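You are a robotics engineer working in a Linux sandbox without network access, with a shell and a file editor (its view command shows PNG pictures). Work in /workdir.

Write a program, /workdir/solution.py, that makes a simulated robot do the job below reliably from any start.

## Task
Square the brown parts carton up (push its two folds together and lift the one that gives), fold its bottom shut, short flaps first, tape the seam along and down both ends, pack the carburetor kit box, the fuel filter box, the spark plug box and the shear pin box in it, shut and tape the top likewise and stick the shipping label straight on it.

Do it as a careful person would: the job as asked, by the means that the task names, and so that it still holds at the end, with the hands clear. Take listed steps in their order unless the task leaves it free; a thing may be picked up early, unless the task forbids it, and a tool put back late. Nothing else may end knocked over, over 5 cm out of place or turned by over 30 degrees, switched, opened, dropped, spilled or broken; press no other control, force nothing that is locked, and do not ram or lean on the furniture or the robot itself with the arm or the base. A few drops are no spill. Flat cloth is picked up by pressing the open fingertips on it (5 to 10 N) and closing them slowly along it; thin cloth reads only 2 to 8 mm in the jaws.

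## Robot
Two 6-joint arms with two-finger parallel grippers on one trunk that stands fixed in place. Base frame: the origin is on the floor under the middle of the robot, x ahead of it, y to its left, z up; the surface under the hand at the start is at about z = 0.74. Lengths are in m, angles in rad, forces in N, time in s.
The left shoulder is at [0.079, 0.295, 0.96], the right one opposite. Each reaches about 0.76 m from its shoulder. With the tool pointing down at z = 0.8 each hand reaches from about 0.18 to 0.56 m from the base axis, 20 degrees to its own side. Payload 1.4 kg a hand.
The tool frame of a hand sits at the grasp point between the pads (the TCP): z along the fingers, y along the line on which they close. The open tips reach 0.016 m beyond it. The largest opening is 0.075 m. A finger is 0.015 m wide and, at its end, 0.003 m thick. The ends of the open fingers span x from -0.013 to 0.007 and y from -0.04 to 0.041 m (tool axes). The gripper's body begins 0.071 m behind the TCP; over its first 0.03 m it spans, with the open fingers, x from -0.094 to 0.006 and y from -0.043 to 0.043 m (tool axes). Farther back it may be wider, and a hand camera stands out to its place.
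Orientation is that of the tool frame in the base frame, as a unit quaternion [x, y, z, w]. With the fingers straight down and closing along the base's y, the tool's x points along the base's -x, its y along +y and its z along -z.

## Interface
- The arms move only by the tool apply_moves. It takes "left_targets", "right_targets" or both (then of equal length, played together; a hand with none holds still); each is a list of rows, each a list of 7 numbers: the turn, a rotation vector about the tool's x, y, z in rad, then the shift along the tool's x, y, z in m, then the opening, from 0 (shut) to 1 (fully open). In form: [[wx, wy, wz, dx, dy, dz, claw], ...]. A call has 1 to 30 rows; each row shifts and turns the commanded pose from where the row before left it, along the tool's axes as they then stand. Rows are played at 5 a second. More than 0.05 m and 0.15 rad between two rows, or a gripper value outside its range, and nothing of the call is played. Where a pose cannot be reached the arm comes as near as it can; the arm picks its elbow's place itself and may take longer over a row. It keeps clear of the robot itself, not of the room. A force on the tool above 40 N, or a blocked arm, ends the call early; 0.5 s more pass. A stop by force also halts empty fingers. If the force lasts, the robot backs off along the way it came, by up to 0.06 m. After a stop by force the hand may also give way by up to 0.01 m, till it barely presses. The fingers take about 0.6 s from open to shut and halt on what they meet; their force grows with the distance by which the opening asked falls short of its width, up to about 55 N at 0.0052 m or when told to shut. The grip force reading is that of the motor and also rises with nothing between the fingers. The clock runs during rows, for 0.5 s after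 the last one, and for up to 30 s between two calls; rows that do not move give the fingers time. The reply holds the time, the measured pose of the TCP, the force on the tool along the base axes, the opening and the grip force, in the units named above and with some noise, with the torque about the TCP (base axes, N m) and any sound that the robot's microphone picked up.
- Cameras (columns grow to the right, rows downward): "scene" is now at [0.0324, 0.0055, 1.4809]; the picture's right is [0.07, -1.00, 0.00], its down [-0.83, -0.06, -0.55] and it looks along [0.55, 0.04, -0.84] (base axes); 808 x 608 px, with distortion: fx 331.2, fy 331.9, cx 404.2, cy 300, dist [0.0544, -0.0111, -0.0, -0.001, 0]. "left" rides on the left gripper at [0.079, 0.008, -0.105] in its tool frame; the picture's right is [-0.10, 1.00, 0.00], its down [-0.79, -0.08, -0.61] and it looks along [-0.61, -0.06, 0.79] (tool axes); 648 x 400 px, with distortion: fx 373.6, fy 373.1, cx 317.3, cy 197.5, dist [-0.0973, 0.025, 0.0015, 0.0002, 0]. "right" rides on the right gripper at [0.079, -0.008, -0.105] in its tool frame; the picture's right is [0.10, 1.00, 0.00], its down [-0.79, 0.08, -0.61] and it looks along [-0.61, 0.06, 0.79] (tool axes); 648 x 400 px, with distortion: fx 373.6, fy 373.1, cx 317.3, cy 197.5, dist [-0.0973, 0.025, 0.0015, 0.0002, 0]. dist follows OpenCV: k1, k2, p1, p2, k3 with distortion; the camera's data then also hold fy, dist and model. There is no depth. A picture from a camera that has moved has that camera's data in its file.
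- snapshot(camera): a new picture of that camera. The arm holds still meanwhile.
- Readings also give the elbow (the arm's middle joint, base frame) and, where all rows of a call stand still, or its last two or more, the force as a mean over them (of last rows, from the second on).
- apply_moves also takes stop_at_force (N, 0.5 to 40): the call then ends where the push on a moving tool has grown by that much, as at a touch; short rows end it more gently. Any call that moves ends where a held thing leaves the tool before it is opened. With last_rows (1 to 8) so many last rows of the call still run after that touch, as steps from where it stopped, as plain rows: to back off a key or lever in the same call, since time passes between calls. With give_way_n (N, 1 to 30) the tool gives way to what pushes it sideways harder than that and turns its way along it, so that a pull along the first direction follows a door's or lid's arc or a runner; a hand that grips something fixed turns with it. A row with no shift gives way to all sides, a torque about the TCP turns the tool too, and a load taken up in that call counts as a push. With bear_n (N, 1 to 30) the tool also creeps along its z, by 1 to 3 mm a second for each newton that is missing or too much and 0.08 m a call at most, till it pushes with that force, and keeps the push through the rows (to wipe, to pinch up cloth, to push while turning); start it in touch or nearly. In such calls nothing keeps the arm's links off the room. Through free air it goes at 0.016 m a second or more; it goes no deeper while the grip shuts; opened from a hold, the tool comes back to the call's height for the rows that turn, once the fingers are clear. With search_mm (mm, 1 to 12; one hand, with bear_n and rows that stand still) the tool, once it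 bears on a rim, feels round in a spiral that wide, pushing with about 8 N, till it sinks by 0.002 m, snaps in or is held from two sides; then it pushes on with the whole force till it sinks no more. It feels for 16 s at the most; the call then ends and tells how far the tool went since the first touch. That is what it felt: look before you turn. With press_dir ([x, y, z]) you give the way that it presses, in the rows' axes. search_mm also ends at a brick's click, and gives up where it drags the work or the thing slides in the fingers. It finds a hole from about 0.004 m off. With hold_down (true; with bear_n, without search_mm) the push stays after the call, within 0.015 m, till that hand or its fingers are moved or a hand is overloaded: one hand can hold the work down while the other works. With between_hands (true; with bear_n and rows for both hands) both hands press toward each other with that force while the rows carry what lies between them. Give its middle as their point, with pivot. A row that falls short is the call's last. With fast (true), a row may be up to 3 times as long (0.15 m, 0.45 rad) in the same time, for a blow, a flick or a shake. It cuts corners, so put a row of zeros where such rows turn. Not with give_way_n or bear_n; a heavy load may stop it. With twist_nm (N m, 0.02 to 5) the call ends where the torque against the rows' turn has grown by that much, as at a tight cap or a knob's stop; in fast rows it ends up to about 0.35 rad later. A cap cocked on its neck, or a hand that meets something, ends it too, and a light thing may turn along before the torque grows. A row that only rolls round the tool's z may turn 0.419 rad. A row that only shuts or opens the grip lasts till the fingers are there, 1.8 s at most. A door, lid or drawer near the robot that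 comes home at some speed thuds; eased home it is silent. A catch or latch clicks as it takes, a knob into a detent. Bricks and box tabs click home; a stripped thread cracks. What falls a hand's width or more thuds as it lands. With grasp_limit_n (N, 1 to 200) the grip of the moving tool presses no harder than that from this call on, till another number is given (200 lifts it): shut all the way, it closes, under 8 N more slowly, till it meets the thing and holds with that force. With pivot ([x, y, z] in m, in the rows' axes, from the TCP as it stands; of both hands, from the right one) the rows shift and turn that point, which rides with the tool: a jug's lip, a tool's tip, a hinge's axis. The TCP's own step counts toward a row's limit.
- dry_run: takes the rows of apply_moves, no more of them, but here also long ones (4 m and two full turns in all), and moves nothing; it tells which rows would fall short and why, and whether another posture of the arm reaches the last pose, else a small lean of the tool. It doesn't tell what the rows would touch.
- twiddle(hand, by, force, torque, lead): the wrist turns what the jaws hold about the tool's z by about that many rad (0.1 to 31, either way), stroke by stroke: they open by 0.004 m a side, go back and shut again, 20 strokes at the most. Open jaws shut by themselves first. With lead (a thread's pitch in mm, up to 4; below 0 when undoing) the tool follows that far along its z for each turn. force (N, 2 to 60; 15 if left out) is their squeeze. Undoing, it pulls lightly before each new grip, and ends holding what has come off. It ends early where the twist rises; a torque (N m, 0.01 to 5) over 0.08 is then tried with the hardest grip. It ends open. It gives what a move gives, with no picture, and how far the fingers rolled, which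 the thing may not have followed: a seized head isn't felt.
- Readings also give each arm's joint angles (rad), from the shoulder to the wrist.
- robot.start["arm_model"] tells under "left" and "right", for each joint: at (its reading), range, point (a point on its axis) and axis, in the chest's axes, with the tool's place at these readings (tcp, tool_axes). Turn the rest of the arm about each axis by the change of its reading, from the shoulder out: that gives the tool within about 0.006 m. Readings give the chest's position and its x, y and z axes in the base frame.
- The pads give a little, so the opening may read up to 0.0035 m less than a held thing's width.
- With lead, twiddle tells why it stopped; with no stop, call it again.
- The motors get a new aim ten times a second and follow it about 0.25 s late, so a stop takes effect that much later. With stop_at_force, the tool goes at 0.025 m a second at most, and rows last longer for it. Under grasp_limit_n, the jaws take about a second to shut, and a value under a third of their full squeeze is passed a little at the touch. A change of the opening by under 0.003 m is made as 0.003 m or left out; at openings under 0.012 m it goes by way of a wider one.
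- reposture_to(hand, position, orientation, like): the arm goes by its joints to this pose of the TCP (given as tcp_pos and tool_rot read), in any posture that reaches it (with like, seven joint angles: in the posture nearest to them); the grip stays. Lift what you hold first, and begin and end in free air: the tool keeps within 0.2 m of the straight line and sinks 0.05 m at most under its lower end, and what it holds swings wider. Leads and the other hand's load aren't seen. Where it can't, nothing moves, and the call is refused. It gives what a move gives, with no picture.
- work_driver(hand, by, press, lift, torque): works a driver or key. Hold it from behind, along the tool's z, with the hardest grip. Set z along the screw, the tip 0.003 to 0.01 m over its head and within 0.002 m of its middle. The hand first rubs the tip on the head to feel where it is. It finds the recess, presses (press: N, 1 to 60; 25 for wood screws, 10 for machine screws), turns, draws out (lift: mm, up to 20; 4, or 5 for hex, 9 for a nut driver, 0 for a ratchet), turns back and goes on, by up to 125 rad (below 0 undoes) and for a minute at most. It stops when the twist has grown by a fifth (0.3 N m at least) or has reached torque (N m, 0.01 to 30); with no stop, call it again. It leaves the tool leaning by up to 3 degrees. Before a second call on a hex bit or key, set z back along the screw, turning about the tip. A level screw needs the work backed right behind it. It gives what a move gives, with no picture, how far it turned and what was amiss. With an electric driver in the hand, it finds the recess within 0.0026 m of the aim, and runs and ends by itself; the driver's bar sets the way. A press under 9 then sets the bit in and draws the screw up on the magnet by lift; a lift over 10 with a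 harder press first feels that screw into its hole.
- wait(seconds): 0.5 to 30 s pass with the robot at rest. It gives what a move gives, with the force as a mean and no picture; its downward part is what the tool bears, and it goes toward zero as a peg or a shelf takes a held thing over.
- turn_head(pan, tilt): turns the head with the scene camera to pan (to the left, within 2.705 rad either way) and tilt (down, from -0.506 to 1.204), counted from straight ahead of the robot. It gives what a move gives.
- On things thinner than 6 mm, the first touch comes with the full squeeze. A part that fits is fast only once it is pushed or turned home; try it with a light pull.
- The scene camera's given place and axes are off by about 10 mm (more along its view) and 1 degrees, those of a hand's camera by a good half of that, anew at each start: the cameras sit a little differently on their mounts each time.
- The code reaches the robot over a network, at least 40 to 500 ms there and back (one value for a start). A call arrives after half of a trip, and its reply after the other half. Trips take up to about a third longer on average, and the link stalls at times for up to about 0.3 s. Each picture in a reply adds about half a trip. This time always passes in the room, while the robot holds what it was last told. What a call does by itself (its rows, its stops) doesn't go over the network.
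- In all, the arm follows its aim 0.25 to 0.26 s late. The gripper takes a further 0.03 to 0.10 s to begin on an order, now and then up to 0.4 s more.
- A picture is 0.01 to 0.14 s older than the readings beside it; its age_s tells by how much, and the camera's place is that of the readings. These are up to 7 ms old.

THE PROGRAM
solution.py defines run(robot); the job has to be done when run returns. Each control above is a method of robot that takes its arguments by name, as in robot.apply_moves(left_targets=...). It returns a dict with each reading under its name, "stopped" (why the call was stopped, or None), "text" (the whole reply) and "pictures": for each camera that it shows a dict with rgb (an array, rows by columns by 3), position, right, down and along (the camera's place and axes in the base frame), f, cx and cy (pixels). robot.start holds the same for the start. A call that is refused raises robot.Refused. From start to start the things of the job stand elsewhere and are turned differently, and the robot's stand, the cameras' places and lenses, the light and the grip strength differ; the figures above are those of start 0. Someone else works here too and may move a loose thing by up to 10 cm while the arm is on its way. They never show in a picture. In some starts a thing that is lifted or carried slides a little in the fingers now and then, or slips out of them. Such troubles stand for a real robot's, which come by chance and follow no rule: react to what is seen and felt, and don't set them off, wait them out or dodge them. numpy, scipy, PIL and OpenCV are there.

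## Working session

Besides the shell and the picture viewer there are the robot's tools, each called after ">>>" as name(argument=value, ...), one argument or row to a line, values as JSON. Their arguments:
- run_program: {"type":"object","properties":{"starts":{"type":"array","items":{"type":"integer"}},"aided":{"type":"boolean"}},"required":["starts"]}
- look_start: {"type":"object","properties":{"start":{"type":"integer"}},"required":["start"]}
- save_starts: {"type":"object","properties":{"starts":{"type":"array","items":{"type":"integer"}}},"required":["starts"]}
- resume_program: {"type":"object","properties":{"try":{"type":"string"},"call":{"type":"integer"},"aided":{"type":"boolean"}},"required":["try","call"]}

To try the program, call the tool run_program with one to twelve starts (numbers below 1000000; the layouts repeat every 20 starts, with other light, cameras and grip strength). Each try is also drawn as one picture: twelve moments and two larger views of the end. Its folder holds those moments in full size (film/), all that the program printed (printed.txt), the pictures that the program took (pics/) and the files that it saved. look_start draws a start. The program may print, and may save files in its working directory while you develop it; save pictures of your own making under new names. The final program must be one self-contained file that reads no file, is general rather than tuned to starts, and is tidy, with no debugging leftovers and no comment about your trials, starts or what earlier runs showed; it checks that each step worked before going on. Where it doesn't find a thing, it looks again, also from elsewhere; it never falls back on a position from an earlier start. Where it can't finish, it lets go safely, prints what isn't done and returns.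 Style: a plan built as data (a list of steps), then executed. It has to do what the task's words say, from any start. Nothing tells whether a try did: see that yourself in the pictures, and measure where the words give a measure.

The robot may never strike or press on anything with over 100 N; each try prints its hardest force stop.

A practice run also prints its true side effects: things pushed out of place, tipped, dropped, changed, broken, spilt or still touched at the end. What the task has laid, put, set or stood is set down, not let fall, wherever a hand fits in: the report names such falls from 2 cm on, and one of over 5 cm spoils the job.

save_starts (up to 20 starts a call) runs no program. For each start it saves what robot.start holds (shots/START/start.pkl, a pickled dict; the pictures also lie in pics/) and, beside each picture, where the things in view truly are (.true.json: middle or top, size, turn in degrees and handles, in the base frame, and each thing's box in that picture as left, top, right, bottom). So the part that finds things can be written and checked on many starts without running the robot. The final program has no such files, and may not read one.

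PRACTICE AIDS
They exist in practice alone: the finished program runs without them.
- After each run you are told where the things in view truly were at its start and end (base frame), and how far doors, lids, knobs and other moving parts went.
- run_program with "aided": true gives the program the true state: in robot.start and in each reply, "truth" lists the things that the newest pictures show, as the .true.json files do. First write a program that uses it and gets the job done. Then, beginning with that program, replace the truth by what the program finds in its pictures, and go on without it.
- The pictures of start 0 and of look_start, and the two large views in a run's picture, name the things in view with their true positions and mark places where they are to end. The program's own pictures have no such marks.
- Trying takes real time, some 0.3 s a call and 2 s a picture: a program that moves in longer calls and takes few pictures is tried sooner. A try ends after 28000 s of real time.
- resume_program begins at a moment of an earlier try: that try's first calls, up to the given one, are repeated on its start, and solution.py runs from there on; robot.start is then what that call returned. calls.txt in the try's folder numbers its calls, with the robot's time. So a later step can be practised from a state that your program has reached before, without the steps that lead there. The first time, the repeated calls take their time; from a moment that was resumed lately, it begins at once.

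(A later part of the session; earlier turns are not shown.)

```bash
cd /workdir; cat src/10_geometry.py src/20_arm.py
```

```text
"""Square a flat carton, shut and tape its bottom, pack four boxes, shut and tape its top, label it.

The job is the list PLAN at the end of this file. Lengths are in m, forces in N and angles in
degrees, except for joint angles, which are in rad. All places are in the robot's base frame.
"""
import math
from dataclasses import dataclass, field, replace

import cv2
import numpy as np
from scipy.linalg import block_diag
from scipy.ndimage import binary_closing, binary_dilation, binary_erosion, binary_fill_holes
from scipy.optimize import minimize
from scipy.spatial.transform import Rotation


class Trouble(Exception):
    """A step did not go as it should."""


# ---------------------------------------------------------------------------------------------
# Geometry
# ---------------------------------------------------------------------------------------------

X, Y, Z = np.eye(3)
NOTHING = np.zeros(3)
TABLE = .74


def vec(*values):
    return np.array(values, float)


def size(v):
    return float(np.linalg.norm(v))


def unit(v):
    return v / size(v)


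def sin(angle):
    return math.sin(math.radians(angle))


def cos(angle):
    return math.cos(math.radians(angle))


def atan(y, x):
    return math.degrees(math.atan2(y, x))


def heading(v):
    return atan(v[1], v[0])


def level(angle):
    """The level direction with this heading."""
    return vec(cos(angle), sin(angle), 0)


def nearest(angle, target, period=360):
    """The angle that is equivalent to this one and nearest to the target."""
    return (angle - target + period / 2) % period - period / 2 + target


def at_height(point, z):
    return vec(point[0], point[1], z)


def from_rotvec(w):
    return cv2.Rodrigues(np.asarray(w, float))[0]


def to_rotvec(matrix):
    return Rotation.from_matrix(matrix).as_rotvec()


def spin(axis, angle):
    return from_rotvec(axis * math.radians(angle))


def blend(first, second, share):
    """The orientation part way from the first to the second."""
    return first @ from_rotvec(to_rotvec(first.T @ second) * share)


def frame(z, x):
    """Axes with this z, and with x as near to the given one as it can be."""
    z = unit(z)
    x = unit(x - z * (x @ z))
    return np.c_[x, np.cross(z, x), z]


def tool(bearing, tilt, roll=0):
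    """A hand that leans from straight down toward a bearing; at roll 0 its camera is behind."""
    return spin(Z, bearing) @ spin(Y, -tilt) @ frame(-Z, -X) @ spin(Z, roll)


def tool_along(value, table):
    """The hand for a value between those of a table {value: (bearing, tilt, roll)}."""
    return tool(*[np.interp(value, list(table), column) for column in zip(*table.values())])


@dataclass
class Block:
    """A cuboid."""
    middle: np.ndarray
    axes: np.ndarray
    half: np.ndarray

    def corners(self):
        signs = np.array([(i, j, k) for i in (-1, 1) for j in (-1, 1) for k in (-1, 1)])
        return self.middle + (signs * self.half) @ self.axes.T

    def gap(self, balls):
        """The least distance to balls, which are rows of x, y, z and radius."""
        beyond = np.abs((balls[:, :3] - self.middle) @ self.axes) - self.half
        outside = np.linalg.norm(np.maximum(beyond, 0), axis=1)
        return float((outside + np.minimum(beyond.max(1), 0) - balls[:, 3]).min())

    def floor_gap(self, other):
        """The distance between the outlines of two upright blocks, as seen from above."""
        a, b = self.corners(), other.corners()
        sides = np.c_[self.axes[:, :2], other.axes[:, :2]]
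        a, b = a @ sides, b @ sides
        return float(np.maximum(a.min(0) - b.max(0), b.min(0) - a.max(0)).max())


def upright(place, bearing, length, width, height, foot=TABLE):
    return Block(at_height(place, foot + height / 2), spin(Z, bearing), vec(length, width, height) / 2)


def ball_row(start, end, radius, count):
    return np.c_[np.linspace(start, end, count), np.full(count, radius)]


def ball_gap(a, b):
    return float((np.linalg.norm(a[:, None, :3] - b[None, :, :3], axis=2) - a[:, None, 3] - b[:, 3]).min())


# ---------------------------------------------------------------------------------------------
# The arms
# ---------------------------------------------------------------------------------------------

LOW = vec(-2.583, -1.536, .3, -1.536, .035, -2.059)
HIGH = vec(3.019, 2.059, 3.054, 1.536, 3.107, 2.059)
STIFFNESS = vec(80, 80, 80, 10, 10, 10)      # N m / rad, of the motors
FLEX = vec(.001, .0012, .0003, .013, .009, .013)   # rad / N m, behind the motors
MOST_YIELD = .105       # a hand that stays much farther behind its command counts as blocked
FLANGE = np.array([[0., 0, 1], [0, 1, 0], [-1, 0, 0]])
WIDEST = .075
TIP = vec(0, 0, .016)
FINGER_BALLS = 14
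BASE_PLATE = Block(vec(0, 0, .835), np.eye(3), vec(.16, .44, .015))


def chain(side, q):
    """The TCP, the tool's axes, and a point on and the axis of each joint (side 1 is left)."""
    axes = (-side * Z, Y, Y, Y, side * Z, -side * X)
    zeros = (0, 0, math.pi / 2, 0, math.pi / 2, 0)
    links = ((.02, 0, 0), (0, 0, .264), (.245, 0, .06), (.074, 0, 0), (0, 0, 0), (.1663, 0, -.044))
    point, turn, points, hinges = vec(.06, side * .3, .96), np.eye(3), [], []
    for angle, axis, zero, link in zip(q, axes, zeros, links):
        points.append(point)
        hinges.append(turn @ axis)
        turn = turn @ from_rotvec(axis * (angle - zero))
        point = point + turn @ link
    return point, turn @ FLANGE, np.array(points), np.array(hinges)


def solve_joints(side, point, turn):
    """The joints for a pose, regardless of their ranges. Beyond its reach the arm is stretched."""
    wrist = point - turn @ vec(.044, 0, .1663) - vec(.06, side * .3, .96)
    swing = math.atan2(wrist[1], wrist[0])
    hand = from_rotvec(-swing * Z) @ turn @ FLANGE.T
    sway, pitch = math.asin(np.clip(hand[1, 0], -1, 1)), math.atan2(-hand[2, 0], hand[0, 0])
    rest = from_rotvec(-sway * Z) @ from_rotvec(-pitch * Y) @ hand
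    out = math.hypot(wrist[0], wrist[1]) - .02 - .074 * math.cos(pitch)
    up = wrist[2] + .074 * math.sin(pitch)
    upper, fore = .264, math.hypot(.245, .06)
    span = (out ** 2 + up ** 2 - upper ** 2 - fore ** 2) / (2 * upper * fore)
    bend = math.acos(np.clip(span, -1, 1))
    shoulder = math.atan2(out, up) - math.atan2(fore * math.sin(bend), upper + fore * math.cos(bend))
    elbow = bend + math.atan2(.06, .245)
    nod = nearest(pitch - shoulder - elbow + math.pi / 2, 0, 2 * math.pi)
    return vec(-side * swing, shoulder, elbow - max(0, span - 1), nod, math.pi / 2 + side * sway,
               -side * math.atan2(rest[2, 1], rest[1, 1]))


def leeway(q):
    """How far the joints are from the ends of their ranges."""
    return float(min((q - LOW).min(), (HIGH - q).min()))


def weight_torque(side, q):
    """What the arm's own weight exerts on each joint."""
    point, turn, joints, hinges = chain(side, q)
    masses = ((1., (joints[1] + joints[2]) / 2), (.9, (joints[2] + joints[3]) / 2),
              (.4, (joints[3] + joints[4]) / 2), (.35, joints[4]), (.55, point - turn @ vec(.04, 0, .09)))
    torque = np.zeros(6)
    for n, (mass, middle) in enumerate(masses, 2):
        torque[:n] += (np.cross(middle - joints[:n], -9.81 * mass * Z) * hinges[:n]).sum(1)
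    return torque


def hand_balls(opening):
    """Balls that fill a hand, in the tool frame; those of the fingers come first."""
    finger = ((0, .003, .009, .007), (-.008, .005, -.006, .011), (-.004, .007, -.026, .011),
              (-.026, .008, -.026, .014), (-.008, .011, -.05, .015), (-.04, .011, -.048, .016),
              (-.076, .012, -.055, .017))
    balls = [(x, s * (opening / 2 + y), z, r) for x, y, z, r in finger for s in (-1, 1)]
    balls += [(x, y, -.086, .024) for x in (-.072, -.016) for y in (-.022, .022)]
    balls += [(-.044, 0, -.115, .032), (-.044, 0, -.155, .032), (.02, 0, -.108, .011),
              (.055, 0, -.12, .011), (.088, 0, -.12, .019)]
    return np.array(balls)


def arm_balls(side, q, opening, load=None):
    """Balls that fill an arm and its load. The last seven are the upper arm."""
    point, turn, joints, hinges = chain(side, q)
    hand = hand_balls(opening) if load is None else np.r_[hand_balls(opening), load]
    motor = side * hinges[4]
    crook = joints[2] - np.cross(hinges[2], unit(joints[3] - joints[2])) * .055
    return np.r_[np.c_[point + hand[:, :3] @ turn.T, hand[:, 3]],
                 ball_row(joints[4], joints[4] + motor * .055, .032, 3),
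                 ball_row(joints[3], joints[4] + motor * .04, .032, 3),
                 ball_row(joints[3], crook, .036, 8), ball_row(joints[2], joints[1], .042, 7)]


def body_gap(balls):
    """How far an arm is from the robot's base plate and head mast."""
    mast = (np.hypot(balls[:, 0] + .04, balls[:, 1]) - balls[:, 3]).min() - .04
    return min(BASE_PLATE.gap(balls[:-7]), mast)


@dataclass
class Goal:
    """The tool's point `at` is to rest at `place` and exert `push` (and `twist`) there."""
    place: np.ndarray
    turn: np.ndarray
    grip: float = None
    push: np.ndarray = field(default_factory=NOTHING.copy)
    at: np.ndarray = field(default_factory=TIP.copy)
    twist: np.ndarray = field(default_factory=NOTHING.copy)

    def joints(self, side):
        return solve_joints(side, self.place - self.turn @ self.at, self.turn)

    def shifted(self, step, **changes):
        return replace(self, place=self.place + step, **changes)


class Arm:
    """One arm: its readings, its commanded pose, and how both differ from where it truly is."""

    def __init__(self, name, side):
        self.name, self.side = name, side
        self.offset, self.flex = np.zeros(6), FLEX.copy()
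        self.reading = self.opening = self.aim = None
        self.grip = 1.
        self.load = None       # balls that fill what the hand holds, in the tool frame

    def read(self, reply):
        self.reading = np.delete(reply[self.name + '_joint angles'], 2)
        self.opening = reply[self.name + '_opening']

    def relax(self, reply):
        """Take the measured pose as the commanded one, as the robot does after a stop."""
        self.aim = (np.array(reply[self.name + '_tcp_pos']),
                    Rotation.from_quat(reply[self.name + '_tool_rot']).as_matrix())

    def aim_joints(self):
        return solve_joints(self.side, *self.aim)

    def torque(self):
        return STIFFNESS * (self.aim_joints() - self.reading)

    def joints(self):
        return self.reading + self.offset + self.flex * (weight_torque(self.side, self.reading) - self.torque())

    def turn(self):
        return chain(self.side, self.joints())[1]

    def point(self, at=TIP):
        point, turn = chain(self.side, self.joints())[:2]
        return point + turn @ at

    def here(self, at=TIP, **changes):
        return Goal(self.point(at), self.turn(), at=at, **changes)

    def balls(self, q=None):
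        return arm_balls(self.side, self.joints() if q is None else q, self.opening, self.load)

    def comfort(self, goal, blocks=()):
        """The least of the joints' leeway at a goal and ten times the arm's clearance there."""
        q = goal.joints(self.side)
        balls = arm_balls(self.side, q, WIDEST * (self.grip if goal.grip is None else goal.grip))
        above = (balls[FINGER_BALLS:, 2] - balls[FINGER_BALLS:, 3]).min() - TABLE
        return min(leeway(q), 10 * min(above, body_gap(balls) + .01, *(block.gap(balls) for block in blocks)))

    def ease(self, goal, wanted=.2):
        """The goal, with the hand leaned outward as far as it takes to give the joints some leeway."""
        if leeway(goal.joints(self.side)) >= wanted:
            return goal
        outward = tool(heading(goal.place - vec(.06, self.side * .3, 0)), 70)[:, 2]
        axis = unit(np.cross(goal.turn[:, 2], outward))
        leaned = [replace(goal, turn=spin(axis, angle) @ goal.turn) for angle in range(0, 42, 2)]
        return max(leaned, key=lambda each: min(wanted, leeway(each.joints(self.side))))

    def command(self, goal):
        """The joints to ask for, so that the soft arm reaches a goal and exerts its force."""
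        q = self.ease(goal, .04).joints(self.side)
        if leeway(q) < -.15:
            raise Trouble(f'the {self.name} hand cannot reach there')
        point, _, joints, hinges = chain(self.side, q)
        torque = np.cross(hinges, goal.place - joints) @ goal.push + hinges @ goal.twist
        torque /= max(1, size(chain(self.side, q + torque / STIFFNESS)[0] - point) / MOST_YIELD)
        q = q - self.offset - self.flex * (weight_torque(self.side, q) - torque) + torque / STIFFNESS
        return np.clip(q, LOW + .005, HIGH - .005)
```

```bash
cd /workdir; cat src/30_camera.py src/40_body.py
```

```text
# ---------------------------------------------------------------------------------------------
# Cameras, and their calibration together with the arms
# ---------------------------------------------------------------------------------------------

class View:
    """An undistorted picture, with the camera's pose as it was read and as it truly was."""

    def __init__(self, picture, arm=None):
        self.focus, self.middle = vec(picture['f'], picture['fy']), vec(picture['cx'], picture['cy'])
        lens = np.r_[np.c_[np.diag(self.focus), self.middle], [Z]]
        straight = cv2.initUndistortRectifyMap(lens, np.array(picture['dist'], float), None, lens,
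                                               picture['rgb'].shape[1::-1], cv2.CV_32FC1)
        self.rgb = cv2.remap(picture['rgb'], *straight, cv2.INTER_CUBIC)
        self.robot = np.zeros((0, 4))
        self.told = np.array(picture['position']), np.c_[picture['right'], picture['down'], picture['along']]
        self.place, self.axes = self.told
        self.side = arm.side if arm else 0
        if arm:
            self.reading = arm.reading
            self.strain = weight_torque(arm.side, arm.reading) - arm.torque()
            self.hand = chain(arm.side, arm.reading)[:2]

    def pose(self, errors):
        """The true pose, given the mount's shift and turn and the joints' offsets and flex."""
        place, axes = self.told
        if self.side:
            point, turn = chain(self.side, self.reading + errors[6:12] + errors[12:18] * self.strain)[:2]
            change = turn @ self.hand[1].T
            place, axes = point + change @ (place - self.hand[0]), change @ axes
        return place + axes @ errors[:3], axes @ from_rotvec(errors[3:6])

    def pixels(self, points):
        local = (np.reshape(points, (-1, 3)) - self.place) @ self.axes
        return local[:, :2] / np.maximum(local[:, 2:], .02) * self.focus + self.middle

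    def slopes(self, pixels):
        return (np.reshape(pixels, (-1, 2)) - self.middle) / self.focus

    def on_level(self, pixels, z):
        """Where the rays of these pixels meet the level plane at height z."""
        slopes = self.slopes(pixels)
        rays = np.c_[slopes, np.ones(len(slopes))] @ self.axes.T
        return self.place + rays * (z - self.place[2]) / np.minimum(rays[:, 2:], -.01)


def features(view):
    grey = cv2.cvtColor(view.rgb, cv2.COLOR_RGB2GRAY)
    keys, looks = cv2.SIFT_create(1500, contrastThreshold=.02).detectAndCompute(grey, None)
    if len(keys) < 10:
        return np.zeros((0, 2)), np.zeros((0, 128), np.float32)
    return view.slopes(np.array([key.pt for key in keys]) - .25), np.sqrt(looks / looks.sum(1, keepdims=True))


def matches(first, second):
    """Index pairs of the features that two pictures share."""
    (slopes_a, looks_a), (slopes_b, looks_b) = first, second
    if min(len(looks_a), len(looks_b)) < 10:
        return []
    unlike = 1 - looks_a @ looks_b.T
    rows, best = np.arange(len(unlike)), unlike.argmin(1)
    two = np.partition(unlike, 1, axis=1)
    moved = np.linalg.norm(slopes_a - slopes_b[best], axis=1) > .007
    rows = rows[(unlike.argmin(0)[best] == rows) & (two[:, 0] < .6 * two[:, 1]) & moved]
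    if len(rows) < 10:
        return []
    _, fits = cv2.findEssentialMat(slopes_a[rows], slopes_b[best[rows]], np.eye(3), cv2.RANSAC, .999, .003)
    if fits is None or fits.sum() < 10:
        return []
    rows = rows[fits.ravel() > 0]
    return list(zip(rows, best[rows]))


def sightings(views):
    """Marks that show in several views: for each sighting its mark, its view and its slopes."""
    found = [features(view) for view in views]
    parent = {}

    def root(key):
        while parent.setdefault(key, key) != key:
            parent[key] = key = parent[parent[key]]
        return key

    for i in range(len(views)):
        for j in range(i):
            for a, b in matches(found[i], found[j]):
                parent[root((i, *found[i][0][a]))] = root((j, *found[j][0][b]))
    tracks = {}
    for key in list(parent):
        tracks.setdefault(root(key), []).append(key)
    tracks = [track for track in tracks.values() if len({key[0] for key in track}) == len(track) > 2]
    if len(tracks) < 40:
        raise Trouble('the cameras see too little in common')
    table = np.array([(n, *key) for n, track in enumerate(tracks) for key in track])
    return table[:, 0].astype(int), table[:, 1].astype(int), table[:, 2:]


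class Calibration:
    """Bundle adjustment of the cameras' mounts and of the joints' offsets and flex."""
    PART = {0: slice(0, 6), 1: slice(6, 24), -1: slice(24, 42)}
    HAND = np.r_[.004, .004, .006, [.007] * 3, .015, .01, .01, .025, .035, .04, FLEX * .2]
    SPREAD = np.r_[.007, .007, .012, [.013] * 3, HAND, HAND]
    USUAL = np.r_[np.zeros(18), FLEX, np.zeros(12), FLEX]
    JITTER = {0: [.0002] * 3 + [.001] * 3, 1: [.0005] * 3 + [.002] * 3, -1: [.0005] * 3 + [.002] * 3}

    def __init__(self, views):
        self.views = views
        self.mark, self.view, self.slopes = sightings(views)
        self.spread = np.concatenate([self.SPREAD] + [self.JITTER[view.side] for view in views])
        self.usual = np.r_[self.USUAL, np.zeros(6 * len(views))]
        self.errors = self.usual.copy()
        self.heights = np.full(self.mark.max() + 1, np.nan)
        places, axes, _ = self.cameras()
        rays = np.einsum('kij,kj->ki', axes[self.view], np.c_[self.slopes, np.ones(len(self.slopes))])
        across = np.eye(3) - rays[:, :, None] * rays[:, None, :] / (rays ** 2).sum(1)[:, None, None]
        pull = self.per_mark(np.einsum('kij,kj->ki', across, places[self.view])) + 1e-4 * vec(.7, 0, .8)
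        self.points = np.linalg.solve(self.per_mark(across) + 1e-4 * np.eye(3), pull[..., None])[..., 0]
        self.adjust(40, 20, 10, 5, 3, 2, 1.5, 1, 1, 1)

    def per_mark(self, values):
        sums = np.zeros((len(self.heights), *values.shape[1:]))
        np.add.at(sums, self.mark, values)
        return sums

    def cameras(self):
        """All camera poses, and how they change with the errors."""
        places, axes, change = [], [], np.zeros((len(self.views), 6, len(self.errors)))
        for k, view in enumerate(self.views):
            part, own = self.PART[view.side], slice(42 + 6 * k, 48 + 6 * k)
            place, turn = view.pose(self.errors[part])
            for j, nudge in enumerate(np.eye(part.stop - part.start) * 1e-5, part.start):
                nudged = view.pose(self.errors[part] + nudge)
                twist = nudged[1] @ turn.T
                change[k, :, j] = np.r_[nudged[0] - place, twist[2, 1], twist[0, 2], twist[1, 0]] / 1e-5
            change[k, :, own] = np.eye(6)
            places.append(place + self.errors[own][:3])
            axes.append(from_rotvec(self.errors[own][3:]) @ turn)
        return np.array(places), np.array(axes), change.reshape(-1, len(self.errors))

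    def adjust(self, *tolerances):
        """One robust Gauss-Newton step for each tolerance, in pixels."""
        count = len(self.views)
        for tolerance in tolerances:
            places, axes, change = self.cameras()
            axes = axes[self.view]
            for settle in (True, True, False):
                rays = self.points[self.mark] - places[self.view]
                local = np.einsum('kj,kji->ki', rays, axes)
                depth = np.maximum(local[:, 2:], .05)
                miss = 370 * (self.slopes - local[:, :2] / depth)
                self.miss = np.linalg.norm(miss, axis=1)
                trust = (depth[:, 0] > .17) / (tolerance + self.miss ** 2 / tolerance) ** 2
                by_point = (axes.transpose(0, 2, 1)[:, :2] - (local[:, :2] / depth)[:, :, None]
                            * axes[:, None, :, 2]) * 370 / depth[:, :, None]
                firm = self.per_mark(np.einsum('k,kai,kaj->kij', trust, by_point, by_point)) + 100 * np.eye(3)
                pull = self.per_mark(np.einsum('k,kai,ka->ki', trust, by_point, miss))
                rise = self.heights - self.points[:, 2]
                hold = np.nan_to_num(1 / (.003 + rise ** 2 / .003) ** 2)
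                firm[:, 2, 2] += hold
                pull[:, 2] += hold * np.nan_to_num(rise)
                give = np.linalg.inv(firm)
                if settle:
                    self.points += np.einsum('nij,nj->ni', give, pull)
            by_camera = np.concatenate([-by_point, np.cross(by_point, rays[:, None, :])], 2)
            own, force = np.zeros((count, 6, 6)), np.zeros((count, 6))
            np.add.at(own, self.view, np.einsum('k,kai,kaj->kij', trust, by_camera, by_camera))
            np.add.at(force, self.view, np.einsum('k,kai,ka->ki', trust, by_camera, miss))
            link = np.zeros((count, 6, len(self.points), 3))
            link[self.view, :, self.mark] = np.einsum('k,kai,kaj->kij', trust, by_camera, by_point)
            passed = np.einsum('vinj,njk->vink', link, give, optimize=True).reshape(6 * count, -1)
            link = link.reshape(6 * count, -1)
            self.normal = change.T @ (block_diag(*own) - passed @ link.T) @ change + np.diag(self.spread ** -2)
            step = np.linalg.solve(self.normal, change.T @ (force.ravel() - passed @ pull.ravel())
                                   - (self.errors - self.usual) / self.spread ** 2)
            self.errors += step
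            self.points += np.einsum('nij,nj->ni', give, pull - (link.T @ (change @ step)).reshape(-1, 3))

    def sure_marks(self):
        """Which marks were seen well from both a hand and elsewhere."""
        from_hand = np.array([view.side != 0 for view in self.views])[self.view]
        return self.per_mark((self.miss < 1) * from_hand * 1.) >= 3

    def level_with(self, blocks):
        """Adjust again, with the marks on top of these blocks held at their known height."""
        for block in blocks:
            local = (self.points - block.middle) @ block.axes
            above = (np.abs(local[:, :2]) < block.half[:2] - .004).all(1)
            self.heights[above & (np.abs(local[:, 2] - block.half[2]) < .02)] = block.middle[2] + block.half[2]
        self.adjust(1, 1, 1, 1)

    def result(self):
        return {side: self.errors[part].copy() for side, part in self.PART.items()}


# ---------------------------------------------------------------------------------------------
# Moving and looking
# ---------------------------------------------------------------------------------------------

class Body:
    """The robot, commanded in true places."""

    def __init__(self, robot):
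        self.robot = robot
        self.left, self.right = self.arms = Arm('left', 1), Arm('right', -1)
        self.errors = {side: Calibration.USUAL[part] for side, part in Calibration.PART.items()}
        self.heard = ''
        for arm in self.arms:
            arm.read(robot.start)
            arm.relax(robot.start)

    def call(self, name, **arguments):
        try:
            reply = getattr(self.robot, name)(**arguments)
        except self.robot.Refused as refusal:
            raise Trouble(f'the robot refused a move ({refusal})') from refusal
        if 'left_tcp_pos' in reply:
            for arm in self.arms:
                arm.read(reply)
        self.heard += ''.join(line for line in reply['text'].splitlines() if 'heard' in line)
        return reply

    def other(self, arm):
        return self.right if arm is self.left else self.left

    def wait(self, seconds):
        self.call('wait', seconds=seconds)

    def calibrate(self, errors):
        self.errors = errors
        for arm in self.arms:
            arm.offset, arm.flex = errors[arm.side][6:12], errors[arm.side][12:18]

    def look(self, arm=None):
        """A picture from the head, or from a hand."""
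        camera = arm.name if arm else 'scene'
        view = View(self.call('snapshot', camera=camera)['pictures'][camera], arm)
        view.place, view.axes = view.pose(self.errors[view.side])
        view.robot = np.concatenate([each.balls()[:FINGER_BALLS if each is arm else None] for each in self.arms])
        return view

    def play(self, tracks, **options):
        """Send {arm: [(TCP, axes, grip), ...]} as rows."""
        count = max(map(len, tracks.values()))
        for start in range(0, count, 30):
            targets = {}
            for arm, track in tracks.items():
                rows = []
                for k in range(start, min(start + 30, count)):
                    point, turn, arm.grip = track[min(k, len(track) - 1)]
                    old_point, old_turn = arm.aim
                    rows.append([*to_rotvec(old_turn.T @ turn), *((point - old_point) @ old_turn), arm.grip])
                    arm.aim = point, turn
                targets[arm.name + '_targets'] = np.array(rows).tolist()
            reply = self.call('apply_moves', **targets, **options)
            short = [key for key in reply if 'hand out of reach' in key]
            if reply['stopped'] or short:
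                for arm in tracks:
                    arm.relax(reply)
                raise Trouble(f'a move ended early ({reply["stopped"] or short[0]})')

    def move(self, goals, step=.03, swing=.12, **options):
        """Take the hands along straight lines through {arm: [goal, ...]}, in step with each other."""
        tracks = {arm: [(*arm.aim, arm.grip)] for arm in goals}
        for k in range(max(map(len, goals.values()))):
            ends, rows = {}, 1
            for arm, track in tracks.items():
                goal = goals[arm][min(k, len(goals[arm]) - 1)]
                point, turn = chain(arm.side, arm.command(goal))[:2]
                ends[arm] = point, turn, track[-1][2] if goal.grip is None else goal.grip
                rows = max(rows, math.ceil(size(point - track[-1][0]) / step),
                           math.ceil(size(to_rotvec(track[-1][1].T @ turn)) / swing))
            for arm, (point, turn, grip) in ends.items():
                old_point, old_turn, _ = tracks[arm][-1]
                tracks[arm] += [(old_point + (point - old_point) * share, blend(old_turn, turn, share), grip)
                                for share in np.arange(1, rows + 1) / rows]
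        self.play({arm: track[1:] for arm, track in tracks.items()}, **options)

    def go(self, arm, *goals, **options):
        self.move({arm: list(goals)}, **options)

    def set_grip(self, arm, grip, **options):
        self.play({arm: [(*arm.aim, grip)] * 3}, **options)

    def travel(self, arm, goal, blocks=(), step=.04):
        """Take a hand through free air to a goal, by its joints and clear of everything."""
        end = arm.command(arm.ease(goal))
        grip = arm.grip if goal.grip is None else goal.grip
        route = find_route(arm, arm.aim_joints(), end, self.other(arm).balls(), blocks)
        track = []
        for a, b in zip(route, route[1:]):
            for rows in range(1, 200):
                poses = [chain(arm.side, q)[:2] for q in np.linspace(a, b, rows + 1)]
                if all(size(p[0] - q[0]) < step and np.trace(p[1].T @ q[1]) > 1 + 2 * math.cos(3.5 * step)
                       for p, q in zip(poses, poses[1:])):
                    break
            track += [(*pose, grip) for pose in poses[1:]]
        self.play({arm: track})

    def creep(self, arm, *goals):
        """Go from goal to goal and make up for the joints' friction; returns what that adds."""
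        trim = NOTHING
        for goal in goals:
            self.go(arm, goal.shifted(trim), step=.01)
            miss = goal.place - arm.point(goal.at)
            trim = (trim + .5 * miss).clip(-.012, .012)
            note('miss', miss)  #DEV
        return trim


def clearance(balls, other, blocks):
    """How far an arm is from the table, the robot, the other arm and the blocks."""
    return min((balls[:, 2] - balls[:, 3]).min() - TABLE, body_gap(balls) + .01, ball_gap(balls, other) - .015,
               *(block.gap(balls) for block in blocks), 1)


def find_route(arm, start, end, other, blocks):
    """Joint waypoints from start to end that keep clear, or as clear as the two ends are."""
    def room(q):
        return clearance(arm.balls(q + arm.offset), other, blocks)

    ends = [(q, room(q)) for q in (start, end)]

    def shortfall(route):
        worst = 0
        for a, b in zip(route, route[1:]):
            for q in np.linspace(a, b, 3 + int(np.abs(b - a).max() / .08))[1:]:
                needed = min(.03, *(gap + .08 * max(0, np.abs(q - near).max() - .1) - .003 for near, gap in ends))
                worst = max(worst, needed - room(q))
                if worst > best[0]:
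                    return worst
        return worst

    def lifted(q, rise):
        point, turn = chain(arm.side, q)[:2]
        return np.clip(solve_joints(arm.side, point + Z * rise, turn), LOW + .03, HIGH - .03)

    routes = [[start, end]]
    for rise in (.05, .1, .16, .23):
        routes += [[start, lifted((start + end) / 2, rise), end], [start, lifted(start, rise), end],
                   [start, lifted(end, rise), end], [start, lifted(start, rise), lifted(end, rise), end]]
    chance = np.random.default_rng(0)
    for _ in range(60):
        via = np.clip(lifted((start + end) / 2, .12) + chance.normal(0, .35, 6), LOW + .1, HIGH - .1)
        routes.append([start, lifted(start, .07), via, lifted(end, .07), end])
    best = (.02, None)
    for route in routes:
        best = min(best, (shortfall(route), route), key=lambda pair: pair[0])
        if best[0] <= 0:
            break
    if best[1] is None:
        raise Trouble(f'the {arm.name} hand finds no free way')
    return best[1]
```

```bash
cd /workdir; cat src/50_things.py src/60_job.py
```

```text
# ---------------------------------------------------------------------------------------------
# The things, and how to find them
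# ---------------------------------------------------------------------------------------------

# Colours after balancing on the grey table: least and greatest hue, and the saturation at an edge.
BROWN = (22, 40, .22)
ORANGE = (20, 40, .56)
RED = (-18, 14, .33)
GUN_COLOURS = (-18, 40, .52)


def balanced(view):
    """Hue, saturation and brightness, such that the table is grey and of brightness 1."""
    if not hasattr(view, 'hsv'):
        spots = np.array([(x, y, TABLE) for x in np.arange(.25, .62, .01) for y in np.arange(-.6, .5, .01)])
        u, v = view.pixels(spots).round().astype(int).T
        seen = (u >= 0) & (u < view.rgb.shape[1]) & (v >= 0) & (v < view.rgb.shape[0])
        colours = view.rgb[v[seen], u[seen]][~hidden(view)[v[seen], u[seen]]] + 1.
        colours = colours[np.ptp(colours, axis=1) < .3 * colours.max(1)]
        grey = np.median(colours, axis=0) if len(colours) > 20 else vec(115, 115, 115)
        view.hsv = cv2.cvtColor(((view.rgb + 1.) / grey).astype(np.float32), cv2.COLOR_RGB2HSV)
    return view.hsv


def outline(view, points):
    return cv2.convexHull(view.pixels(points).astype(np.float32))[:, 0]


def hidden(view, blocks=()):
    """The pixels that the robot or these blocks may cover."""
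    mask = np.zeros(view.rgb.shape[:2], np.uint8)
    depths = (view.robot[:, :3] - view.place) @ view.axes[:, 2]
    for pixel, radius, depth in zip(view.pixels(view.robot[:, :3]), view.robot[:, 3], depths):
        if depth > .03:
            slant = math.hypot(1, size(view.slopes(pixel)) / 2)
            cv2.circle(mask, pixel.astype(int).tolist(), int((radius + .003) * slant / depth * view.focus[0] + 2), 1, -1)
    for block in [*blocks, *([] if view.side else [BASE_PLATE])]:
        cv2.fillConvexPoly(mask, outline(view, block.corners()).round().astype(np.int32), 1)
    return mask > 0


def tinted(view, colour):
    """For each pixel, from 1 where it has this colour to -1 where it has not."""
    low, high, edge = colour
    hue, saturation, brightness = cv2.split(balanced(view))
    inside = (high - low) / 2 - np.abs(nearest(hue, (low + high) / 2) - (low + high) / 2)
    return np.minimum.reduce([(saturation - edge) / .12, inside / 3, (brightness - .2) / .05]).clip(-1, 1)


def patches(evidence, least=25):
    """The pixels of each connected patch, largest first."""
    mask = cv2.morphologyEx((evidence > 0).astype(np.uint8), cv2.MORPH_CLOSE, np.ones((3, 3), np.uint8))
    _, labels, stats, _ = cv2.connectedComponentsWithStats(mask)
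    order = [n for n in np.argsort(-stats[:, cv2.CC_STAT_AREA]) if n and stats[n, cv2.CC_STAT_AREA] >= least]
    return [np.argwhere(labels == n)[:, ::-1] for n in order[:12]]


def within_reach(point):
    return -.05 < point[0] < .8 and abs(point[1]) < .75


class Fit:
    """Lays the outline of a shape over the evidence in a picture.

    A shape is a function from numbers to solids, each given by its corners. `cover` tells how well
    the pixels within the outline agree, `spill` how much of its border is of the same colour, and
    `seen` how much of it is in view.
    """

    def __init__(self, view, evidence, shape, starts, steps, unknown):
        self.view, self.shape = view, shape
        pixels = view.pixels(np.concatenate([solid for start in starts for solid in shape(start)]))
        pad = 8 + .15 * np.ptp(pixels, axis=0).max()
        self.corner = np.floor(pixels.min(0) - pad).clip(-500, 1000)
        self.extent = np.ceil(pixels.max(0) + pad - self.corner).clip(1, 900).astype(int)
        self.zoom = float(np.clip(300 / self.extent.max(), .5, 4))
        self.known, self.evidence = self.cut(~unknown), self.cut(np.where(unknown, 0, evidence))
        self.values = self.refine(np.array(max(starts, key=self.score), float), steps)
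        inside = self.draw(self.values) > 127
        border = (cv2.dilate(inside.astype(np.uint8), np.ones((17, 17), np.uint8)) > 0) & ~cv2.dilate(
            inside.astype(np.uint8), np.ones((7, 7), np.uint8)).astype(bool)
        self.seen = self.known[inside].sum() / max(1, inside.sum())
        self.cover = (self.evidence[inside] > 0).sum() / max(1, self.known[inside].sum())
        self.spill = (self.evidence[border] > 0).sum() / max(1, self.known[border].sum())
        self.quality = self.cover - self.spill if self.seen > .3 else 0

    def cut(self, picture):
        return cv2.warpAffine(picture.astype(np.float32), np.c_[np.eye(2), -self.corner] * self.zoom,
                              (self.extent * self.zoom).astype(int).tolist())

    def polygon(self, solid):
        return (((outline(self.view, solid) - self.corner) * self.zoom).clip(-5000, 5000) * 16).astype(np.int32)

    def draw(self, values):
        mask = np.zeros(self.evidence.shape, np.uint8)
        for solid in self.shape(values):
            cv2.fillConvexPoly(mask, self.polygon(solid), 255, cv2.LINE_AA, 4)
        return mask

    def score(self, values):
        return float(np.vdot(self.draw(values).astype(np.float32), self.evidence)) / 255

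    def refine(self, values, steps):
        for scale in (1, .3):
            simplex = values + np.r_[[np.zeros(len(steps))], np.diag(steps) * scale]
            values = minimize(lambda tried: -self.score(tried), values, method='Nelder-Mead', options=dict(
                initial_simplex=simplex, maxfev=50 * len(steps), xatol=1, fatol=.3)).x
        return values


class CartonFit(Fit):
    """A fit of faces that are each of even brightness; later faces cover earlier ones.

    The numbers are x, y, bearing, shear and the flaps' angles. The last five leave their
    expected values only for good evidence.
    """

    def __init__(self, view, evidence, shape, starts, steps, unknown):
        self.expected, self.shade = starts[0][3:], None
        super().__init__(view, evidence, shape, starts, steps, unknown)

    def score(self, values):
        if self.shade is None:
            self.shade = self.cut(np.log(balanced(self.view)[..., 2] + .3))
        faces = np.zeros(self.evidence.shape, np.uint8)
        for n, face in enumerate(self.shape(values), 1):
            cv2.fillConvexPoly(faces, self.polygon(face), n, cv2.LINE_8, 4)
        counted = (faces > 0) & (self.known > .9)
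        labels, shade = faces[counted], self.shade[counted]
        means = np.bincount(labels, shade) / np.bincount(labels).clip(1)
        uneven = np.minimum(np.abs(shade - means[labels]) * 1.5, .6).sum()
        surprise = 25 * np.log1p(((values[3:] - self.expected) / 8) ** 2).sum() + 10 * abs(values[3])
        return float(self.evidence[counted].sum() - uneven - surprise * self.zoom ** 2)

    def refine(self, values, steps):
        values = np.r_[super().refine(values, steps)[:4], values[4:]]
        for k in range(4, len(values)):
            values = max((np.r_[values[:k], angle, values[k + 1:]] for angle in range(-40, 100, 8)), key=self.score)
        return super().refine(values, steps)


def thickest(patch):
    """The pixel that lies deepest inside a patch."""
    corner = patch.min(0) - 1
    mask = np.zeros(np.ptp(patch, axis=0) + 3, np.uint8)
    mask[tuple((patch - corner).T)] = 1
    return corner + np.unravel_index(cv2.distanceTransform(mask, cv2.DIST_L2, 5).argmax(), mask.shape)


def search(view, evidence, shape, height, bearings, unknown, centre=lambda patch: patch.mean(0), least=.65):
    """Fit a shape of x, y and bearing to each patch that may be it; returns the best fit or None."""
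    fits = []
    for patch in patches(np.where(unknown, 0, evidence)):
        middle = view.on_level(centre(patch), height)[0]
        starts = [vec(*middle[:2], bearing) for bearing in bearings]
        expected = cv2.contourArea(outline(view, np.concatenate(shape(starts[0]))))
        if within_reach(middle) and .12 < len(patch) / max(expected, 1) < 2.5:
            fits.append(Fit(view, evidence, shape, starts, (.008, .008, 8), unknown))
    best = max(fits, key=lambda fit: fit.quality * min(1, fit.seen + .3), default=None)
    return best if best and best.quality > least else None


@dataclass(eq=False)
class Box:
    name: str
    measures: tuple
    colour: tuple
    place: np.ndarray = None
    bearing: float = 0.
    packed: bool = False

    def block(self, values=None, foot=TABLE):
        x, y, bearing = (*self.place[:2], self.bearing) if values is None else values
        return upright((x, y), bearing, *self.measures, foot)

    def evidence(self, view, lettering):
        return cv2.morphologyEx(tinted(view, self.colour), cv2.MORPH_CLOSE, np.ones((lettering, lettering)))

    def find(self, view, blocks=()):
        fit = search(view, self.evidence(view, 21 if view.side else 7), lambda values: [self.block(values).corners()],
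                     TABLE + self.measures[2] * .7, range(0, 180, 15), hidden(view, blocks))
        if fit:
            self.place, self.bearing = at_height(fit.values, TABLE), fit.values[2]
        return fit


@dataclass(eq=False)
class Gun:
    """The tape gun. Its own axes: x from the handle's middle to the roller, z up as it lies."""
    place: np.ndarray = None
    bearing: float = 0.
    name = 'tape gun'
    HEIGHT = TABLE + .029
    ROLL = vec(.1244, .024, 0)
    ROLLER = vec(.231, -.032, 0)
    BALANCE, WEIGHT = vec(.11, .01, 0), 4.5
    SOLIDS = (Block(NOTHING, np.eye(3), vec(.06, .011, .015)).corners(),
              ROLL + [level(angle) * .054 + Z * z for angle in range(0, 360, 20) for z in (-.025, .025)])

    def point(self, own):
        return self.place + spin(Z, self.bearing) @ own

    def block(self):
        return upright(self.point(vec(.093, .017, 0)), self.bearing, .307, .125, .06)

    def find(self, view, blocks=()):
        def shape(values):
            return [at_height(values, self.HEIGHT) + (solid - self.ROLL) @ spin(Z, values[2]).T for solid in self.SOLIDS]

        fit = search(view, tinted(view, GUN_COLOURS), shape, self.HEIGHT, range(0, 360, 4),
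                     hidden(view, blocks), thickest, .7)
        if fit:
            self.bearing = nearest(fit.values[2], -50)
            self.place = at_height(fit.values, self.HEIGHT) - spin(Z, self.bearing) @ self.ROLL
        return fit


@dataclass(eq=False)
class Label:
    """The label on its feeder. The bearing points from its free end to the feeder."""
    place: np.ndarray = None
    bearing: float = 0.
    name = 'shipping label'
    HEIGHT = TABLE + .075
    LENGTH, WIDTH = .114, .076

    def block(self, values=None):
        x, y, bearing = (*self.place[:2], self.bearing) if values is None else values
        return upright((x, y), bearing, self.LENGTH, self.WIDTH, 0, self.HEIGHT)

    def feeder(self):
        return upright(self.place + level(self.bearing) * .026, self.bearing, .125, .125, .075)

    def find(self, view, blocks=()):
        _, saturation, brightness = cv2.split(balanced(view))
        white = np.minimum((brightness - 1.35) / .25, (.25 - saturation) / .05).clip(-1, 1)
        white = cv2.morphologyEx(white, cv2.MORPH_CLOSE, np.ones((21, 21) if view.side else (7, 7)))
        fit = search(view, white, lambda values: [self.block(values).corners()], self.HEIGHT, range(0, 180, 15),
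                     hidden(view, blocks))
        if fit:
            self.place = at_height(fit.values, self.HEIGHT)
            self.bearing = nearest(fit.values[2], heading(self.place) / 2, 180)
        return fit


@dataclass(eq=False)
class FlatCarton:
    """The folded carton. The bearing points from its bottom flaps to its top flaps."""
    place: np.ndarray = None
    bearing: float = 0.
    name = 'flat carton'

    def block(self, values=None):
        x, y, bearing = (*self.place[:2], self.bearing) if values is None else values
        return upright((x, y), bearing, .256, .361, .009)

    def point(self, ahead, left, up):
        return self.place + spin(Z, self.bearing) @ vec(ahead, left, up)

    def find(self, view, blocks=()):
        evidence = np.minimum(tinted(view, BROWN), -tinted(view, GUN_COLOURS))
        fit = search(view, cv2.morphologyEx(evidence, cv2.MORPH_CLOSE, np.ones((5, 5))),
                     lambda values: [self.block(values).corners()], TABLE + .009, range(-90, 90, 6),
                     hidden(view, blocks))
        if fit:
            self.place, self.bearing = at_height(fit.values, TABLE), nearest(fit.values[2], 0, 180)
        return fit


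@dataclass(eq=False)
class Carton:
    """The squared carton. The bearing runs along its seam, away from the robot.

    `flaps` are the angles of the near, far, left and right flap of the end that is being shut:
    0 is in line with the wall, 90 is shut. `quarters` counts the quarter turns from bottom up.
    """
    place: np.ndarray
    bearing: float
    flaps: np.ndarray
    quarters: int = 0
    shear: float = 0.
    name = 'carton'
    LENGTH, WIDTH, HEIGHT, FLAP, BOARD = .21, .15, .106, .075, .0037

    @property
    def along(self):
        return level(self.bearing)

    @property
    def across(self):
        return level(self.bearing + 90)

    @property
    def middle(self):
        return at_height(self.place, TABLE + (.129, .109, .0567)[self.quarters])

    def point(self, along, across, up):
        """A point, counted from the middle of the shut upper face."""
        return self.middle + self.along * along + self.across * across + Z * (self.HEIGHT / 2 + self.BOARD + up)

    def block(self):
        if self.quarters == 1:
            return upright(self.place - self.along * .036, self.bearing, .19, .165, .22)
        height = self.point(0, 0, self.FLAP * max(0, *map(cos, self.flaps)))[2] - TABLE
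        near, far, left, right = (self.FLAP * sin(max(0, -angle)) for angle in self.flaps)
        return upright(self.place + (self.along * (far - near) + self.across * (left - right)) / 2, self.bearing,
                       .22 + near + far, .16 + left + right, height)

    def faces(self, eye):
        """The floor, the walls and the flaps, in the order in which they cover each other."""
        rim = np.array([X * along * (self.LENGTH + self.BOARD) + level(90 + self.shear) * across * (self.WIDTH + self.BOARD)
                        + Z * self.HEIGHT for along, across in ((-1, -1), (-1, 1), (1, 1), (1, -1))]) / 2
        drop, walls, flaps = Z * (.181 if self.quarters == 0 else .109), [], []
        for k, angle in zip((0, 2, 1, 3), self.flaps):
            a, b = rim[k], rim[(k + 1) % 4]
            walls.append([a - drop, b - drop, b, a])
            slot, rise = unit(b - a) * .002, Z * self.BOARD * (sin(angle) / 2 - (k % 2 == 0))
            a, b = a + slot + rise, b - slot + rise
            reach = (Z * cos(angle) + unit(np.cross(slot, Z)) * sin(angle)) * (self.FLAP + self.BOARD / 2 * sin(angle))
            flaps.append([a, b, b + reach, a + reach])
        axes = spin(Z, self.bearing) @ spin(Y, -90 * (self.quarters == 1))
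        floor, walls, flaps = (self.middle + np.array(part) @ axes.T for part in ([rim - drop], walls, flaps))
        return [*floor, *(face for part in (walls, flaps)
                          for face in sorted(part, key=lambda face: -size(face[2:].mean(0) - eye)))]

    def find(self, view, blocks=(), clutter=False):
        def posed(values):
            return replace(self, place=at_height(values, TABLE), bearing=values[2], shear=values[3],
                           flaps=values[4:] if len(values) > 4 else self.flaps)

        evidence, unknown = tinted(view, BROWN), hidden(view, blocks) | clutter
        solid = cv2.morphologyEx((evidence > 0).astype(np.uint8), cv2.MORPH_CLOSE, np.ones((5, 5), np.uint8))
        evidence[binary_erosion(binary_fill_holes(solid), iterations=2)] = 1
        places = [view.on_level(patch.mean(0), self.point(0, 0, -.04)[2])[0]
                  for patch in patches(np.where(unknown, 0, evidence), 3000)]
        places = [self.place] + [place for place in places if size((place - self.place)[:2]) < .16]
        count = 4 if self.quarters == 1 else 8
        starts = [np.r_[place[:2], self.bearing + turn, 0, self.flaps][:count] for place in places for turn in (-15, 0, 15)]
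        fit = CartonFit(view, evidence, lambda values: posed(values).faces(view.place), starts,
                        (.008, .008, 5, 5, 10, 10, 10, 10)[:count], unknown)
        vars(self).update(vars(posed(fit.values)))
        return fit


def find_leaflet(marks):
    """The leaning board with the instructions, as the plane that holds the most marks."""
    marks = marks[(marks[:, 2] > TABLE + .02) & (marks[:, 2] < TABLE + .3) & (marks[:, 0] < .9)]
    best = []
    for bearing in range(-70, 71):
        axes = spin(Z, bearing) @ spin(Y, 27)
        depths = marks @ axes[:, 0]
        for depth in np.arange(.1, .5, .004) - TABLE * sin(27) + .25:
            on = np.abs(depths - depth) < .005
            if on.sum() > len(best):
                best, found = marks[on], (axes, depth)
    if len(best) < 20:
        return None
    axes, depth = found
    across = np.percentile(best @ axes[:, 1], (3, 97)).mean()
    middle = axes @ vec(depth, across, (TABLE + .133 - depth * axes[2, 0]) / axes[2, 2])
    return Block(middle, axes, vec(.004, .23, .155))


def boxes():
    return [Box('carburetor kit box', (.100, .054, .034), (200, 245, .3)),
            Box('fuel filter box', (.085, .042, .042), (90, 150, .24)),
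            Box('spark plug box', (.088, .050, .026), (41, 66, .4)),
            Box('shear pin box', (.070, .045, .030), RED)]


# ---------------------------------------------------------------------------------------------
# The scene
# ---------------------------------------------------------------------------------------------

PARK = {side: Goal(vec(.26, side * .5, 1.03), tool(side * 30, 25), 1) for side in (1, -1)}
SURVEY = [(.24, -.26, .92, 80, 65, 95), (.48, -.28, .97, 50, 15, -50), (.41, -.12, .94, 10, 60, -110),
          (.38, -.36, .94, 10, 70, -20), (.37, -.17, .92, 10, 70, 15), (.28, .10, .91, 15, 70, 55),
          (.42, -.04, .95, -35, 70, -60), (.49, -.01, 1.04, 85, 60, 85)]
UNSEEN = [upright(vec(.55, 0), 0, .6, 1.4, .09), upright(vec(.75, 0), 0, .3, 1.4, .4)]
WORK_PLACE, WORK_BEARING = vec(.41, -.04, TABLE), -35


class Job:
    """What is known about the things on the table."""

    def __init__(self, body):
        self.body = body
        self.flat, self.carton = FlatCarton(), None
        self.gun, self.label, self.boxes = Gun(), Label(), boxes()
        self.gun_home = self.gun_spot = self.leaflet = self.first_view = self.view = None
        self.clutter = False        # the brown pixels of the leaflet, as the head sees it

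    def blocks(self, *without):
        """Blocks that fill the things which a hand must keep clear of."""
        things = [self.carton or self.flat, self.gun, *(box for box in self.boxes if not box.packed)]
        blocks = [thing.block() for thing in things if thing.place is not None and thing not in without]
        if self.label.place is not None and self.label not in without:
            blocks.append(self.label.feeder())
        return blocks + [self.leaflet or UNSEEN[1]]

    def travel(self, arm, goal, *without):
        self.body.travel(arm, goal, self.blocks(*without))

    def park(self, *arms):
        for arm in arms or self.body.arms:
            if size(arm.point() - PARK[arm.side].place) > .02:
                self.travel(arm, PARK[arm.side])

    def find(self, *things):
        """Find things with the head's camera, from further sides if need be."""
        body, missing = self.body, list(things)
        for attempt, (pan, tilt) in enumerate(((0, 1.), (-.5, 1.15), (.5, 1.15))):
            if attempt:
                body.call('turn_head', pan=pan, tilt=tilt)
            view = body.look()
            for thing in list(missing):
                fit = thing.find(view, [self.gun.block()] if thing in self.boxes and self.gun.place is not None else [])
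                note('find', thing.name, fit and (thing.place, float(thing.bearing), round(fit.quality * 100), round(fit.seen * 100)))  #DEV
                if fit:
                    missing.remove(thing)
            if not missing:
                break
        if attempt:
            body.call('turn_head', pan=0, tilt=1.)
        if missing:
            raise Trouble(f'the {missing[0].name} is not to be seen')

    def on_table(self, block):
        """Whether the head saw the grey table top under this block, where nothing was in the way."""
        view = self.first_view
        spots = [block.middle + block.axes @ (block.half * (i, j, -1)) for i in (-1, 0, 1) for j in (-1, 0, 1)]
        u, v = view.pixels(spots).round().astype(int).clip(0, np.array(view.rgb.shape[1::-1]) - 1).T
        return view.table[v, u].all()

    def see_carton(self, flaps=None):
        """Find the standing carton, whose flaps should be at these angles."""
        carton = self.carton
        if flaps is not None:
            carton.flaps = np.array(flaps, float)
        self.view = self.body.look()
        fit = carton.find(self.view, [self.gun.block()] if self.body.right.load is None else [], self.clutter)
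        note('carton', carton.place[:2], float(carton.bearing), float(carton.shear), carton.flaps, round(fit.quality * 100), DEV.carton_error(carton))  #DEV
        if fit.quality < .85:
            raise Trouble('the carton does not stand as it should')
        return carton


def survey(job):
    """Look round with all cameras, calibrate them and the arms, and find everything."""
    body, views = job.body, []
    for arm in body.arms:
        body.travel(arm, PARK[arm.side], UNSEEN)
    for pan, tilt in ((.4, .9), (-.4, .9), (0, .7), (0, 1.)):
        body.call('turn_head', pan=pan, tilt=tilt)
        views.append(body.look())
    for arm in body.arms:
        for x, y, z, bearing, tilt, roll in SURVEY:
            flip = -arm.side
            body.travel(arm, Goal(vec(x, flip * y, z), tool(flip * bearing, tilt, flip * roll)), UNSEEN)
            body.wait(.5)
            views.append(body.look(arm))
        body.travel(arm, PARK[arm.side], UNSEEN)
    calibration = Calibration(views)
    body.calibrate(calibration.result())
    job.leaflet = find_leaflet(calibration.points[calibration.sure_marks()])
    job.find(job.gun, job.flat, job.label, *job.boxes)
    job.gun_home = replace(job.gun)
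    view, flat = body.look(), job.flat.block()
    brown = (tinted(view, BROWN) > 0) & ~hidden(view, [replace(flat, half=flat.half + .015)])
    _, saturation, brightness = cv2.split(balanced(view))
    things = hidden(view, [replace(block, half=block.half + .015) for block in job.blocks()[:-1]])
    view.table, job.first_view = binary_closing((saturation < .2) & (brightness > .5) | things, iterations=2), view
    job.clutter = binary_dilation(brown & hidden(view, [job.leaflet or UNSEEN[1]]))
```

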